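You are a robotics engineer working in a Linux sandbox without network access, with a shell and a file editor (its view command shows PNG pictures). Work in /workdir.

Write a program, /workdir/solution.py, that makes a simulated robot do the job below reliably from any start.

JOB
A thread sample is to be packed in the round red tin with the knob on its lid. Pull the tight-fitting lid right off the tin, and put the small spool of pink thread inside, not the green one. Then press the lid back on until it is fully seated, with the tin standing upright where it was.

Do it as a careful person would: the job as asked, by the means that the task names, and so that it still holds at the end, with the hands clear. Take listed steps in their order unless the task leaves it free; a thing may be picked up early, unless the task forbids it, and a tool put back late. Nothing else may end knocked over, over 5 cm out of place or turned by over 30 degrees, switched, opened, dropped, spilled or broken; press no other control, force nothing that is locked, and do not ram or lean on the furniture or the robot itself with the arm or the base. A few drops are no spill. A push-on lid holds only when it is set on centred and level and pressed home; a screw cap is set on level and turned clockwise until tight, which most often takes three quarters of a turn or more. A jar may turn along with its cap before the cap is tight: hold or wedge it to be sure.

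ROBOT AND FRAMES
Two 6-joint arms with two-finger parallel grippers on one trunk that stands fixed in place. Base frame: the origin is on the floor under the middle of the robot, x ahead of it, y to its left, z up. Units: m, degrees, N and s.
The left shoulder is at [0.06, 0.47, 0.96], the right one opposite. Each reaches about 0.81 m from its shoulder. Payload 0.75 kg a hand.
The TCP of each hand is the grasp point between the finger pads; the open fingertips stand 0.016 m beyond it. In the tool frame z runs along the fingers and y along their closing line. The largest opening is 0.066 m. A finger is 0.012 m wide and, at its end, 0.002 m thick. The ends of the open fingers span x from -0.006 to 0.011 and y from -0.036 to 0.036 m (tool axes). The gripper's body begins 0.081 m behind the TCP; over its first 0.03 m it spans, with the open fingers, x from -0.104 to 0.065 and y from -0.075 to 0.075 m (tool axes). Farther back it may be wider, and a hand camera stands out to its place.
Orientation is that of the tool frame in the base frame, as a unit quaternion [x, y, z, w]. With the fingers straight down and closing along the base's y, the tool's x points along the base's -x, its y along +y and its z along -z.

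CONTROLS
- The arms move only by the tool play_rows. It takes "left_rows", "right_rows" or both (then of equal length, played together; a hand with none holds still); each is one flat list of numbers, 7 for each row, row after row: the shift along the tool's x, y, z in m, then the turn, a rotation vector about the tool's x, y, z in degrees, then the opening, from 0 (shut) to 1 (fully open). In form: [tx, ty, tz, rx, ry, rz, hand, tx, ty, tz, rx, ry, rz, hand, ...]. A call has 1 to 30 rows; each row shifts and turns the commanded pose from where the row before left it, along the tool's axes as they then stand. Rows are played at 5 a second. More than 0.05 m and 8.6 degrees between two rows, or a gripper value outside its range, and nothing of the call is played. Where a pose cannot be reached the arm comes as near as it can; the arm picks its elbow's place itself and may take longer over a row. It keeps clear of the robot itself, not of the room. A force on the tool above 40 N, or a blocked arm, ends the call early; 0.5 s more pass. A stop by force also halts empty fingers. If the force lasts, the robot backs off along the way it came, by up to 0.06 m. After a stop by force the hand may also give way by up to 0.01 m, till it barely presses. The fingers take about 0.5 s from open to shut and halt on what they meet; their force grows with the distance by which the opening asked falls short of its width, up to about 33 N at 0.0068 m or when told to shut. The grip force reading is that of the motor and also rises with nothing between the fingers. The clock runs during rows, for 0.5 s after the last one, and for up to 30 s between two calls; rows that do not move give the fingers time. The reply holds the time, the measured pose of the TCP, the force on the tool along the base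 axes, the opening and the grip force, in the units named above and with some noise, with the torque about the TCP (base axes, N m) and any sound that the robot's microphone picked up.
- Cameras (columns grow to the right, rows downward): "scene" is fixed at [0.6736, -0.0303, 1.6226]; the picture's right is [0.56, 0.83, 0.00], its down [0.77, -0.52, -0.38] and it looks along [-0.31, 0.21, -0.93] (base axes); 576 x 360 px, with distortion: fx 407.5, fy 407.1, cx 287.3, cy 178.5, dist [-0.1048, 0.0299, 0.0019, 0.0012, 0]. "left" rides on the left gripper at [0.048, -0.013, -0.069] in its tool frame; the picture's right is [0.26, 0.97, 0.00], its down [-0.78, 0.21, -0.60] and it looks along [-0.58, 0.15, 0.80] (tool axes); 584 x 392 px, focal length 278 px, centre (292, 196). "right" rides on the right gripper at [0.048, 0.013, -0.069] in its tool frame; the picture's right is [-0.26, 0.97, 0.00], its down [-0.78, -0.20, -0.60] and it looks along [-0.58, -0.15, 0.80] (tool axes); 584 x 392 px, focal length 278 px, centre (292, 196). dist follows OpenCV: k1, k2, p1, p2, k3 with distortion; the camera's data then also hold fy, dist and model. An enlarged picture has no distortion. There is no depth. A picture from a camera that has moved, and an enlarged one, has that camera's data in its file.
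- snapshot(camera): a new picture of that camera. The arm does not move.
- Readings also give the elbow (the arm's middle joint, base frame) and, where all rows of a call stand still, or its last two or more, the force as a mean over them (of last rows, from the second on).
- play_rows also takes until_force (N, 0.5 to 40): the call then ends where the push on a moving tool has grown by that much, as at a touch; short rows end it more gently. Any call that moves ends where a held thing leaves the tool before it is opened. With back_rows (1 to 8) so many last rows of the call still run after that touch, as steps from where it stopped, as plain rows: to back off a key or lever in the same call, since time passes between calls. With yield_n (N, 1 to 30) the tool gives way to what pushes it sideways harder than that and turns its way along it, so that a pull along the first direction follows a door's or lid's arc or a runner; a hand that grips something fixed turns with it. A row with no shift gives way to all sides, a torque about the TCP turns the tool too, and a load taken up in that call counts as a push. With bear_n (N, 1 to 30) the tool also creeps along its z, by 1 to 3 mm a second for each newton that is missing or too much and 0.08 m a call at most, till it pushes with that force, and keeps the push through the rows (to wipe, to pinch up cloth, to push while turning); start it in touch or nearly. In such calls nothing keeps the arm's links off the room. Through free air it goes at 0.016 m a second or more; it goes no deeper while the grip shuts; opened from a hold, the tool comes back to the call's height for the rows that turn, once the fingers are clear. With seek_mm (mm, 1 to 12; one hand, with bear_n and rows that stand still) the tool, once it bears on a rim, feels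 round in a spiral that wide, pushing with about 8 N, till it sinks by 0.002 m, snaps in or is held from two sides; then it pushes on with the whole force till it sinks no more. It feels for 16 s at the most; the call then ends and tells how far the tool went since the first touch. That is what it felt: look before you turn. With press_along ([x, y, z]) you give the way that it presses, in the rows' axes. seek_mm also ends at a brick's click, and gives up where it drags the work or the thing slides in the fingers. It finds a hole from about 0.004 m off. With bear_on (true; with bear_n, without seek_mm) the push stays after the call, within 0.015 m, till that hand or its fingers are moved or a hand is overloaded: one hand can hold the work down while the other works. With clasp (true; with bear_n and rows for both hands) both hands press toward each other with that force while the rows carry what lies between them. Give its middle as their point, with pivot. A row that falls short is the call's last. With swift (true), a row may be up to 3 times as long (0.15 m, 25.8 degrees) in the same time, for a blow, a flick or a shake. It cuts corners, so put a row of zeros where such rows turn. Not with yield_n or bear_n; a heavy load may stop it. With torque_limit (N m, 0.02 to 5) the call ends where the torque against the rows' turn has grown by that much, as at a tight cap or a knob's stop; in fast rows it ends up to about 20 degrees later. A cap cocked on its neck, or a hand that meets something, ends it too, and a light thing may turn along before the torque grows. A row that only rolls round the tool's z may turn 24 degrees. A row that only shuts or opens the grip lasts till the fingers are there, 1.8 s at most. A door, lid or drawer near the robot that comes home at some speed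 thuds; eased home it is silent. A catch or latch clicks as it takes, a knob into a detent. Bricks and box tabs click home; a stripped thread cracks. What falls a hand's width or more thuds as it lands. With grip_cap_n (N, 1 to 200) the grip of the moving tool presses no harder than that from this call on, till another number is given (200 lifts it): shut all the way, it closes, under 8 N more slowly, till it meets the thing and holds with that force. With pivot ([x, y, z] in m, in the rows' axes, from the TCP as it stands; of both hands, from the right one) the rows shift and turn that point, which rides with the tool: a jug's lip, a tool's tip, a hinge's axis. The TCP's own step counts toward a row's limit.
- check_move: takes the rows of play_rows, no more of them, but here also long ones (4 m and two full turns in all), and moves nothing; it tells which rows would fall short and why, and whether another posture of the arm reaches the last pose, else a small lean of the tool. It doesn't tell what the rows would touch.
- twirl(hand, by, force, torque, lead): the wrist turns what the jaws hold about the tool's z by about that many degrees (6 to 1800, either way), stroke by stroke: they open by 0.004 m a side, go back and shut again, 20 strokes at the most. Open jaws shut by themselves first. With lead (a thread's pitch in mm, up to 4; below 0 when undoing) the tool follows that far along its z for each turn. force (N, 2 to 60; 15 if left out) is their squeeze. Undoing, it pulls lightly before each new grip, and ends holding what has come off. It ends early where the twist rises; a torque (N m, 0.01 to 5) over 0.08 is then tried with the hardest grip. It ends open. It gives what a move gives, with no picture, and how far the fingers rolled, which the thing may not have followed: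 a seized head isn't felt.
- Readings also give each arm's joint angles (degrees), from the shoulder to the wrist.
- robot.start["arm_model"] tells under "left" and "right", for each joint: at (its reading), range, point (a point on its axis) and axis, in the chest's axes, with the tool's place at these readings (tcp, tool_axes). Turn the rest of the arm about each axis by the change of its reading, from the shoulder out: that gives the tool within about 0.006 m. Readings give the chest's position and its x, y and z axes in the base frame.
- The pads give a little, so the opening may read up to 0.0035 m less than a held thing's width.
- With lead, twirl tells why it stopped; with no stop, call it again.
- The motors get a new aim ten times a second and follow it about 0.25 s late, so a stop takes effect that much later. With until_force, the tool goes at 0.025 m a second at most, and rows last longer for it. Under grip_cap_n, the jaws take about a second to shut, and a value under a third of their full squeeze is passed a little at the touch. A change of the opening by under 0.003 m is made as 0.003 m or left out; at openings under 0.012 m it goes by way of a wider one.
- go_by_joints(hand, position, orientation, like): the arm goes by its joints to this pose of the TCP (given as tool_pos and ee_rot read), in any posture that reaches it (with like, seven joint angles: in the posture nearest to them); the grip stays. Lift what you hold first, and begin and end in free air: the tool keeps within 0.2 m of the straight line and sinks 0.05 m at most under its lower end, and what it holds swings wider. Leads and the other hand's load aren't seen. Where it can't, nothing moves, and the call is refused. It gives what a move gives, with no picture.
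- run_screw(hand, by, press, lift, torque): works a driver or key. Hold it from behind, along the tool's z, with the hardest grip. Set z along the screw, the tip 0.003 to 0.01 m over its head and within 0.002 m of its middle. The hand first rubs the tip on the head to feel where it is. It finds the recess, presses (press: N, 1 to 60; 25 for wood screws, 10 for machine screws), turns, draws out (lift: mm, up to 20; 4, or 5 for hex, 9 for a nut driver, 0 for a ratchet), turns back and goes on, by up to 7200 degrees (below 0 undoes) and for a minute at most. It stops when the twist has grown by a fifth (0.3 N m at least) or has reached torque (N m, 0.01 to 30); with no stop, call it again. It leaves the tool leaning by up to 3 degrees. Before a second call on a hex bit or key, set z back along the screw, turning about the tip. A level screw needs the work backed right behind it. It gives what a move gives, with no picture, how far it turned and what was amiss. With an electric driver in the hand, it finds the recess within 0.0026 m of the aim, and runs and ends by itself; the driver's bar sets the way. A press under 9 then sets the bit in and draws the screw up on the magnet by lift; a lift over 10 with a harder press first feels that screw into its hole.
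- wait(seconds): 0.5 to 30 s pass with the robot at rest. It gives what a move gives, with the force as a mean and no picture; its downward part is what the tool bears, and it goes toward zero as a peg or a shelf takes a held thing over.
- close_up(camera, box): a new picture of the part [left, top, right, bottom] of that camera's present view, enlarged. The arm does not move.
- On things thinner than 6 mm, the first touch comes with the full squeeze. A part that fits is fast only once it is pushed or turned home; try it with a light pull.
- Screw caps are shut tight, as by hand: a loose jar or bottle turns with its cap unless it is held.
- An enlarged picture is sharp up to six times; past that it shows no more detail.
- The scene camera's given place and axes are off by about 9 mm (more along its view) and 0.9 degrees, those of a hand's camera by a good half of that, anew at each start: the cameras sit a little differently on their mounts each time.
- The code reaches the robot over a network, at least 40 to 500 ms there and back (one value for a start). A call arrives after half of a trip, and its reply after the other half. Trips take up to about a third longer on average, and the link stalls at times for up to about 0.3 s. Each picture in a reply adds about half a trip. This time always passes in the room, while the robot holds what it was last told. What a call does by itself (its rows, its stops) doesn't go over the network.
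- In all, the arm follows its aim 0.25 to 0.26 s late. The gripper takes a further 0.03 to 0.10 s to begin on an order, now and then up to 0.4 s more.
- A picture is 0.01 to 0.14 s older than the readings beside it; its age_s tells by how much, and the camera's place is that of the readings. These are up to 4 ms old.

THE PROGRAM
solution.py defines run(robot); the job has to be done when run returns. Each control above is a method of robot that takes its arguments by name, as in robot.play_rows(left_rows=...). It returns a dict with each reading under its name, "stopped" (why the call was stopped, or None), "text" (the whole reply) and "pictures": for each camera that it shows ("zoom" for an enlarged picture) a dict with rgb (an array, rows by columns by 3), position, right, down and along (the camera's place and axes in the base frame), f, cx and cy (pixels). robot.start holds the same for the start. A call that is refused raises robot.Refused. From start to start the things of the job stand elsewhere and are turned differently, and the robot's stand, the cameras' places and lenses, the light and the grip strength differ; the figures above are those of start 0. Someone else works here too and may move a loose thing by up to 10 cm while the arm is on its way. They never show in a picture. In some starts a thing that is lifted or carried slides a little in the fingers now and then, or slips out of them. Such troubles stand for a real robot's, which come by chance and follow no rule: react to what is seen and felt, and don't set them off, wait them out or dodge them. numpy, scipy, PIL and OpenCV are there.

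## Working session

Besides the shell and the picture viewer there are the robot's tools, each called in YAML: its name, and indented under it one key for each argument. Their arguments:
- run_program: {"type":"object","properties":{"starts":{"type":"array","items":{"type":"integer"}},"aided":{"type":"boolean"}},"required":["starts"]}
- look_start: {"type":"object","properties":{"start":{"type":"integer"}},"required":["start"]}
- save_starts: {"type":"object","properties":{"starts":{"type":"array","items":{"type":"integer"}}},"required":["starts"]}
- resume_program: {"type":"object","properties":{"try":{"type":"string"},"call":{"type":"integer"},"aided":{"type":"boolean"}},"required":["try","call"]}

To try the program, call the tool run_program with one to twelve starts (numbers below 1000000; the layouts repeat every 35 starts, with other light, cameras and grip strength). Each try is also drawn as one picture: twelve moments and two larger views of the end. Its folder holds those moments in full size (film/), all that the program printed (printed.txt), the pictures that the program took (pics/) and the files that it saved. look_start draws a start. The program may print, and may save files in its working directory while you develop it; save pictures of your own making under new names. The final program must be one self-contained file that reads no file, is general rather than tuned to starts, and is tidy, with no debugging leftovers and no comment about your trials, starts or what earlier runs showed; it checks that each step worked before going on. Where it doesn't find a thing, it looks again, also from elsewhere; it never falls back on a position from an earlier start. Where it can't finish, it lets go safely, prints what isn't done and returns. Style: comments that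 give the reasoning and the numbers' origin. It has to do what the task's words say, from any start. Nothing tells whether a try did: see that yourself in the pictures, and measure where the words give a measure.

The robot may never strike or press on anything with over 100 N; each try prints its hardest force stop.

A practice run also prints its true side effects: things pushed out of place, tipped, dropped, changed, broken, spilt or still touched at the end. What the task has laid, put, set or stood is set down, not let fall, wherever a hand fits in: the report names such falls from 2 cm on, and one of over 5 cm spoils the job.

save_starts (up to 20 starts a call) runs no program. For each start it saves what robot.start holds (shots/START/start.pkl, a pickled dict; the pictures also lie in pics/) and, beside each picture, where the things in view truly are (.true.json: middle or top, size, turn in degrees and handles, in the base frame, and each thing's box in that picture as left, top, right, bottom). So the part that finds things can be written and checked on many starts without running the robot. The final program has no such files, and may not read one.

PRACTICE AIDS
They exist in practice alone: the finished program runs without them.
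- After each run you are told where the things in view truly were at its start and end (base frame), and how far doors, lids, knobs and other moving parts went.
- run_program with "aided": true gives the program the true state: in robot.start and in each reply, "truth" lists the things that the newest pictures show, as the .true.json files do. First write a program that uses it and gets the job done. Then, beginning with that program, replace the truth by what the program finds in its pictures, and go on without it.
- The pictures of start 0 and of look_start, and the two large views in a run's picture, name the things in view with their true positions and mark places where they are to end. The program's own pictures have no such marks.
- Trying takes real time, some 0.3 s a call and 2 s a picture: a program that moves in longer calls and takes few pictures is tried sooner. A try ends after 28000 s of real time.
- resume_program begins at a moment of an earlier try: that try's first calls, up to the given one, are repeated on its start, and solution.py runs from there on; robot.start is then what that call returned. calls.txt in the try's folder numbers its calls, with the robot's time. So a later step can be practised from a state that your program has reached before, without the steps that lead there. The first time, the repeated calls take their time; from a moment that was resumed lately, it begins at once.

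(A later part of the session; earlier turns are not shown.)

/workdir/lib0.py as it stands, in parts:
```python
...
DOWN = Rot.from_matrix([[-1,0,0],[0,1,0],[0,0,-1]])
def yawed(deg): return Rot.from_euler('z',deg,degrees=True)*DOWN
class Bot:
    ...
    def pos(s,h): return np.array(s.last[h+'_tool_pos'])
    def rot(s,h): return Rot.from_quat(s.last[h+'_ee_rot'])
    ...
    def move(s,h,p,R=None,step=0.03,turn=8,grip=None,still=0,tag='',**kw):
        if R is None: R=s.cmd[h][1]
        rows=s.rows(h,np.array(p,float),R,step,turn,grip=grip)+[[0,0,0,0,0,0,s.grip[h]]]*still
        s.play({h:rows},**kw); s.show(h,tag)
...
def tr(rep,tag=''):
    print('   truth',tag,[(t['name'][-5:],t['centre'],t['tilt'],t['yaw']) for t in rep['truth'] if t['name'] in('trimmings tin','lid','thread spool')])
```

View /workdir/pics/m.png

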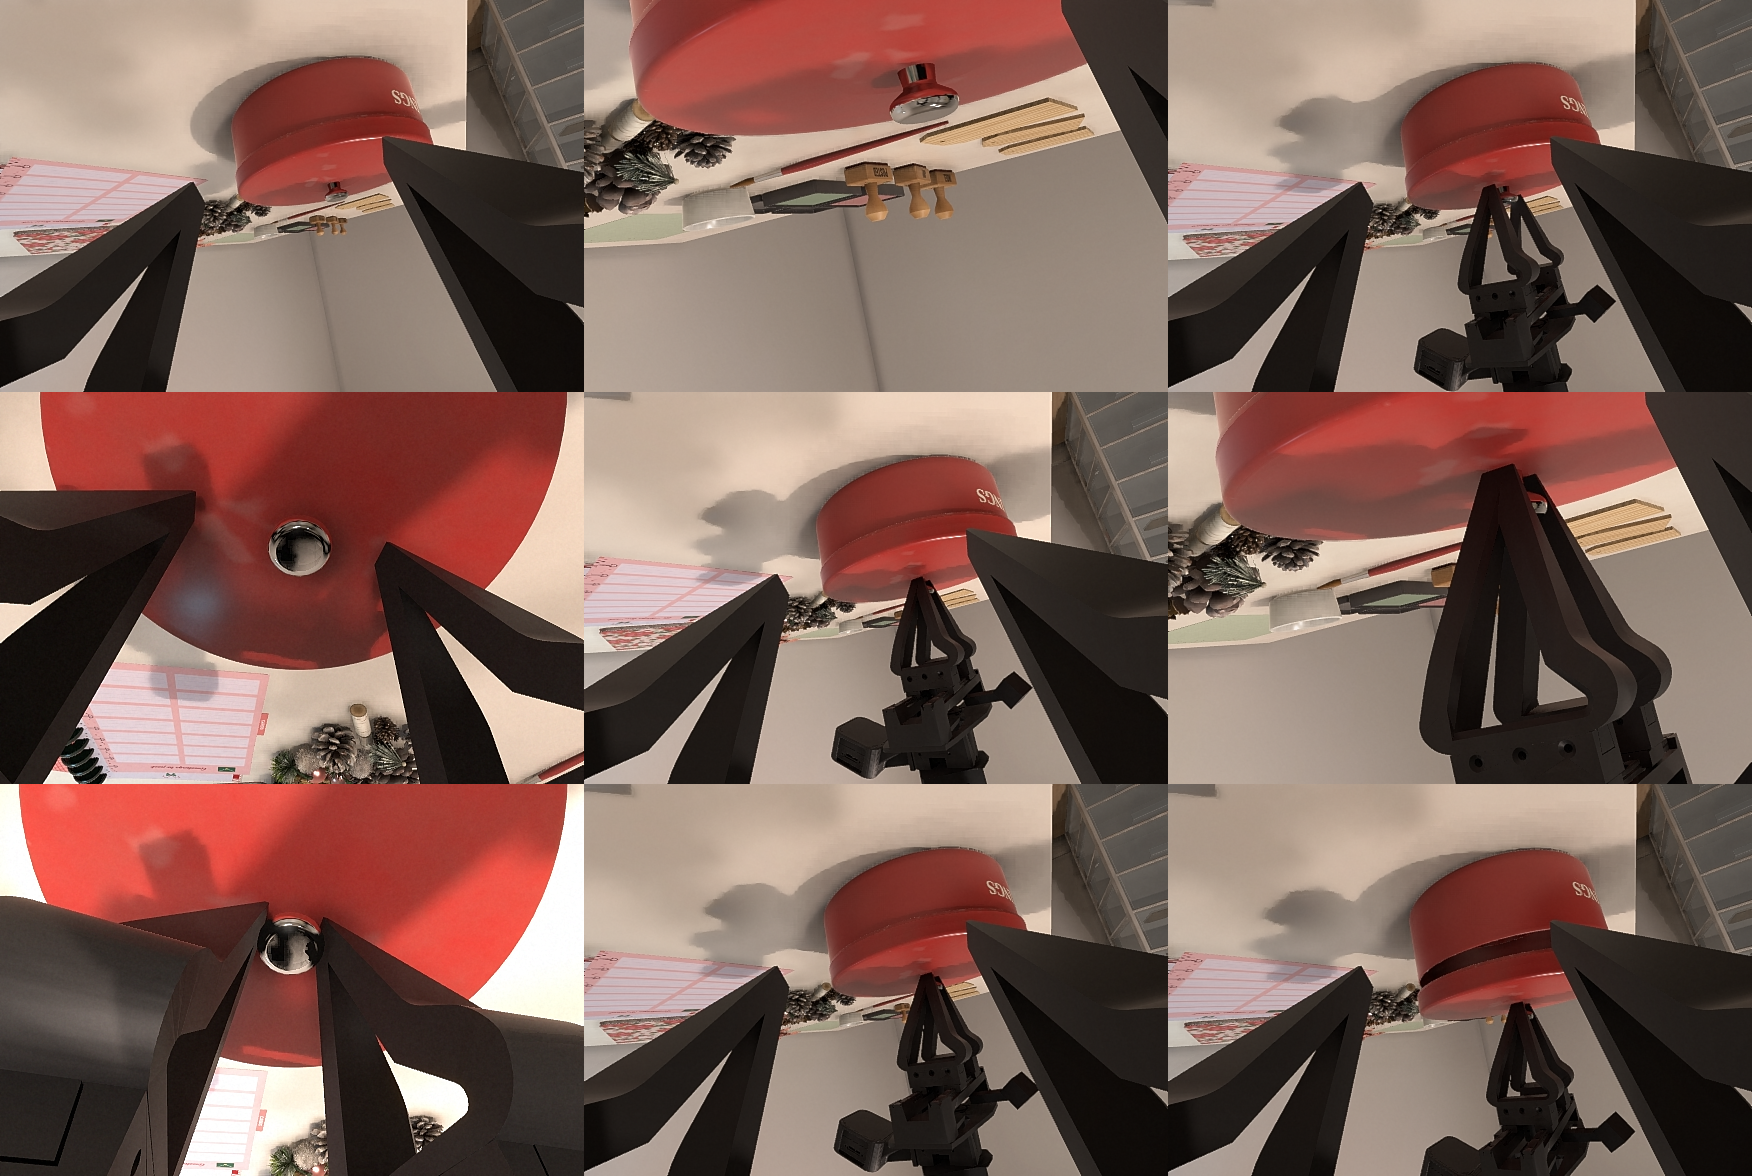

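```bash
cd /workdir; cat > kin.py <<'E'
import numpy as np
from scipy.spatial.transform import Rotation as Rot
class Kin:
    def __init__(s, model, chest):
        idx=[0,1,3,4,5,6]; s.idx=idx
        s.at=np.radians(np.array(model['at'])[idx]); s.lim=np.radians(np.array(model['range'])[idx])
        s.pt=np.array(model['point'])[idx]+chest; ax=np.array(model['axis'])[idx]; s.ax=ax/np.linalg.norm(ax,axis=1)[:,None]
        s.tcp=np.array(model['tcp'])+chest; s.R0=Rot.from_matrix(np.array(model['tool_axes']).T).as_matrix()
    def fk(s,q,full=False):
        R=np.eye(3); t=np.zeros(3); P=[];A=[]
        for i in range(6):
            P.append(R@s.pt[i]+t); A.append(R@s.ax[i])
            a=s.ax[i]; th=q[i]-s.at[i]
            K=np.array([[0,-a[2],a[1]],[a[2],0,-a[0]],[-a[1],a[0],0]])
            Ri=np.eye(3)+np.sin(th)*K+(1-np.cos(th))*K@K
            t=t+R@(s.pt[i]-Ri@s.pt[i]); R=R@Ri
        p=R@s.tcp+t; Rt=R@s.R0
        if not full: return p,Rt
        P=np.array(P);A=np.array(A)
        return p,Rt,np.vstack([np.cross(A,p-P).T,A.T]),P
    def ik(s,p,R,q,it=60):
        q=np.array(q,float)
        for _ in range(it):
            pc,Rc,J,_=s.fk(q,True)
            e=np.r_[p-pc,Rot.from_matrix(R@Rc.T).as_rotvec()]
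            if np.abs(e).max()<1e-6: break
            dq=J.T@np.linalg.solve(J@J.T+1e-5*np.eye(6),e)
            dq*=min(1,0.3/np.abs(dq).max())
            q=np.clip(q+dq,s.lim[:,0],s.lim[:,1])
        return q,np.linalg.norm(e[:3])+0.1*np.linalg.norm(e[3:])
E
cat > t.py <<'E'
import pickle,json
from kin import *
np.set_printoptions(precision=4,suppress=True,linewidth=150)
d0=pickle.load(open('shots/0/start.pkl','rb'))
K0={h:Kin(d0['arm_model'][h],np.array(d0['chest position'])) for h in('left','right')}
for s in range(35):
    d=pickle.load(open(f'shots/{s}/start.pkl','rb'))
    th={}
    for c in ['scene','left','right']:
        for t in json.load(open(f'shots/{s}/pics/000_{c}.true.json'))['things']:
            if t['name'] in('trimmings tin','thread spool'): th[(t['name'],tuple(t['centre']))]=t
    tin=[np.array(k[1]) for k in th if k[0]!='thread spool'][0]
    sp=[np.array(k[1]) for k in th if k[0]=='thread spool' and np.linalg.norm(np.array(k[1])[:2]-tin[:2]-[0,-.35])>.005][0]
    o=[]
    for h,y in(('left',.47),('right',-.47)):
        q=np.radians(np.array(d['arm_model'][h]['at'])[[0,1,3,4,5,6]])
        p,R=K0[h].fk(q)
        o+=[np.linalg.norm(p-d[h+'_tool_pos'])*1000,np.hypot(tin[0]-.06,tin[1]-y),np.hypot(sp[0]-.06,sp[1]-y)]
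    print(s,'fkerr %.1f Ltin %.3f Lsp %.3f | %.1f Rtin %.3f Rsp %.3f'%tuple(o),'rel',sp[:2]-tin[:2])
for h in K0:
    p,R,J,P=K0[h].fk(np.zeros(6),True); print(h,p,'\n',R,'\n',P,'\n',J[3:].T)
E
python3 t.py
```

```text
0 fkerr 0.1 Ltin 0.515 Lsp 0.726 | 0.1 Rtin 0.814 Rsp 0.619 rel [ 0.033 -0.287]
1 fkerr 0.2 Ltin 0.473 Lsp 0.650 | 0.2 Rtin 0.786 Rsp 0.494 rel [-0.074 -0.304]
2 fkerr 0.1 Ltin 0.573 Lsp 0.663 | 0.2 Rtin 0.593 Rsp 0.418 rel [-0.087 -0.153]
3 fkerr 0.2 Ltin 0.490 Lsp 0.494 | 0.2 Rtin 0.860 Rsp 0.692 rel [-0.091 -0.141]
4 fkerr 0.2 Ltin 0.523 Lsp 0.606 | 0.3 Rtin 0.716 Rsp 0.590 rel [-0.025 -0.137]
5 fkerr 0.3 Ltin 0.580 Lsp 0.754 | 0.1 Rtin 0.649 Rsp 0.476 rel [-0.016 -0.227]
6 fkerr 0.3 Ltin 0.566 Lsp 0.814 | 0.1 Rtin 0.664 Rsp 0.601 rel [ 0.12  -0.225]
7 fkerr 0.1 Ltin 0.401 Lsp 0.644 | 0.2 Rtin 0.812 Rsp 0.592 rel [ 0.056 -0.299]
8 fkerr 0.1 Ltin 0.658 Lsp 0.822 | 0.2 Rtin 0.572 Rsp 0.533 rel [ 0.069 -0.152]
9 fkerr 0.1 Ltin 0.666 Lsp 0.840 | 0.3 Rtin 0.506 Rsp 0.413 rel [ 0.024 -0.185]
10 fkerr 0.3 Ltin 0.583 Lsp 0.810 | 0.0 Rtin 0.646 Rsp 0.583 rel [ 0.104 -0.209]
11 fkerr 0.2 Ltin 0.458 Lsp 0.679 | 0.1 Rtin 0.811 Rsp 0.615 rel [ 0.048 -0.282]
12 fkerr 0.1 Ltin 0.586 Lsp 0.639 | 0.2 Rtin 0.643 Rsp 0.495 rel [-0.081 -0.124]
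13 fkerr 0.1 Ltin 0.551 Lsp 0.695 | 0.2 Rtin 0.682 Rsp 0.609 rel [ 0.055 -0.146]
14 fkerr 0.2 Ltin 0.541 Lsp 0.817 | 0.1 Rtin 0.694 Rsp 0.553 rel [ 0.083 -0.293]
15 fkerr 0.1 Ltin 0.529 Lsp 0.693 | 0.1 Rtin 0.640 Rsp 0.416 rel [-0.064 -0.232]
16 fkerr 0.3 Ltin 0.586 Lsp 0.737 | 0.1 Rtin 0.714 Rsp 0.533 rel [-0.028 -0.226]
17 fkerr 0.2 Ltin 0.503 Lsp 0.788 | 0.1 Rtin 0.743 Rsp 0.590 rel [ 0.097 -0.304]
18 fkerr 0.4 Ltin 0.733 Lsp 0.819 | 0.1 Rtin 0.571 Rsp 0.474 rel [-0.032 -0.125]
19 fkerr 0.0 Ltin 0.445 Lsp 0.611 | 0.1 Rtin 0.834 Rsp 0.539 rel [-0.065 -0.309]
20 fkerr 0.1 Ltin 0.569 Lsp 0.774 | 0.2 Rtin 0.662 Rsp 0.450 rel [-0.027 -0.272]
21 fkerr 0.2 Ltin 0.674 Lsp 0.848 | 0.3 Rtin 0.558 Rsp 0.420 rel [-0.016 -0.213]
22 fkerr 0.3 Ltin 0.465 Lsp 0.582 | 0.2 Rtin 0.920 Rsp 0.618 rel [-0.072 -0.312]
23 fkerr 0.2 Ltin 0.579 Lsp 0.727 | 0.2 Rtin 0.650 Rsp 0.420 rel [-0.084 -0.233]
24 fkerr 0.1 Ltin 0.448 Lsp 0.597 | 0.3 Rtin 0.829 Rsp 0.681 rel [ 0.036 -0.202]
25 fkerr 0.1 Ltin 0.513 Lsp 0.638 | 0.2 Rtin 0.728 Rsp 0.499 rel [-0.079 -0.226]
26 fkerr 0.1 Ltin 0.577 Lsp 0.813 | 0.3 Rtin 0.589 Rsp 0.357 rel [-0.04  -0.291]
27 fkerr 0.2 Ltin 0.522 Lsp 0.570 | 0.2 Rtin 0.802 Rsp 0.643 rel [-0.063 -0.15 ]
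28 fkerr 0.1 Ltin 0.504 Lsp 0.643 | 0.3 Rtin 0.732 Rsp 0.693 rel [ 0.084 -0.114]
29 fkerr 0.2 Ltin 0.549 Lsp 0.622 | 0.3 Rtin 0.762 Rsp 0.661 rel [-0.009 -0.121]
30 fkerr 0.2 Ltin 0.499 Lsp 0.569 | 0.2 Rtin 0.842 Rsp 0.660 rel [-0.051 -0.185]
31 fkerr 0.2 Ltin 0.458 Lsp 0.584 | 0.3 Rtin 0.811 Rsp 0.745 rel [ 0.068 -0.124]
32 fkerr 0.2 Ltin 0.474 Lsp 0.588 | 0.0 Rtin 0.785 Rsp 0.550 rel [-0.075 -0.231]
33 fkerr 0.1 Ltin 0.527 Lsp 0.767 | 0.2 Rtin 0.794 Rsp 0.681 rel [ 0.103 -0.254]
34 fkerr 0.2 Ltin 0.458 Lsp 0.465 | 0.2 Rtin 0.811 Rsp 0.642 rel [-0.108 -0.134]
left [0.1195 0.4699 1.7598] 
 [[ 1.      0.0007 -0.0008]
 [-0.0007  1.     -0.    ]
 [ 0.0008  0.      1.    ]] 
 [[0.06   0.47   0.9119]
 [0.06   0.47   0.96  ]
 [0.1195 0.47   1.26  ]
 [0.1196 0.47   1.46  ]
 [0.1196 0.47   1.5601]
 [0.1196 0.47   1.6648]] 
 [[ 0.  0. -1.]
 [-0.  1.  0.]
 [-0.  1.  0.]
 [-0. -0. -1.]
 [-0.  1. -0.]
 [ 0.  0. -1.]]
right [ 0.1196 -0.47    1.7597] 
 [[ 1.     -0.0009 -0.0007]
 [ 0.0009  1.      0.    ]
 [ 0.0007 -0.      1.    ]] 
 [[ 0.06   -0.47    0.912 ]
 [ 0.06   -0.47    0.96  ]
 [ 0.1196 -0.47    1.26  ]
 [ 0.1195 -0.47    1.46  ]
 [ 0.1196 -0.47    1.56  ]
 [ 0.1197 -0.47    1.6647]] 
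 [[ 0.      0.      1.    ]
 [-0.0001  1.      0.    ]
 [-0.0001  1.      0.    ]
 [ 0.     -0.0001  1.    ]
 [-0.      1.      0.    ]
 [ 0.0001 -0.      1.    ]]
```

```bash
cd /workdir; cat >> lib0.py <<'E'
LOG=[]
_play=Bot.play
def play(s,rows,**kw):
    r=_play(s,rows,**kw)
    LOG.append(dict(hands=list(rows),cmd={h:(s.cmd[h][0].copy(),s.cmd[h][1].as_quat()) for h in s.cmd},rep={k:v for k,v in r.items() if k not in('pictures','text')},kw=kw))
    return r
Bot.play=play
def save(robot):
    pickle.dump(dict(log=LOG,model=robot.start['arm_model'],chest=robot.start['chest position']),open('log.pkl','wb'))
def settle(b,h,p,R,n=4,tol=0.001,tag=''):
    for i in range(n):
        e=p-b.pos(h); er=(R*b.rot(h).inv())
        if np.abs(e).max()<tol: break
        b.move(h,b.cmd[h][0]+e,er*b.cmd[h][1],step=0.01,still=2,tag=tag+'s')
E
cat > e3.py <<'E'
def run(robot):
    b=Bot(robot)
    k=np.array([t for t in robot.start['truth'] if t['name']=='lid'][0]['centre']); k[2]=0.83
    h='left' if k[1]>0 else 'right'
    o='right' if h=='left' else 'left'
    sg=1 if h=='left' else -1
    az=np.degrees(np.arctan2(k[1]-0.47*sg,k[0]-0.06))
    R=yawed(az)
    b.move(o,[0.36,-sg*0.40,1.03],DOWN)
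    b.move(h,k+[0,0,0.10],R,tag='above',still=2)
    b.move(h,k+[0,0,0.03],R,tag='above',still=2)
    settle(b,h,k+[0,0,0.03],R)
    b.move(h,b.cmd[h][0]+[0,0,-0.028],b.cmd[h][1],step=0.005,tag='down',still=3)
    settle(b,h,k+[0,0,0.001],R,n=2)
    r=robot.snapshot(camera=h)
    b.move(h,b.cmd[h][0],grip=0,tag='shut',still=5)
    r=robot.snapshot(camera=h); tr(r)
    for i in range(14):
        b.move(h,b.cmd[h][0]+[0,0,0.005],step=0.005,tag='up',still=1); tr(b.last)
    r=robot.snapshot(camera='scene'); tr(r)
    b.move(h,b.cmd[h][0]+[0,0,0.05],tag='up',still=1); tr(b.last)
    b.move(h,b.cmd[h][0]+[-0.05,sg*0.2,0.0],tag='side',still=1); tr(b.last)
    r=robot.snapshot(camera='scene'); tr(r)
    save(robot)
E
cat lib0.py e3.py > solution.py
```

```text
(no output)
```

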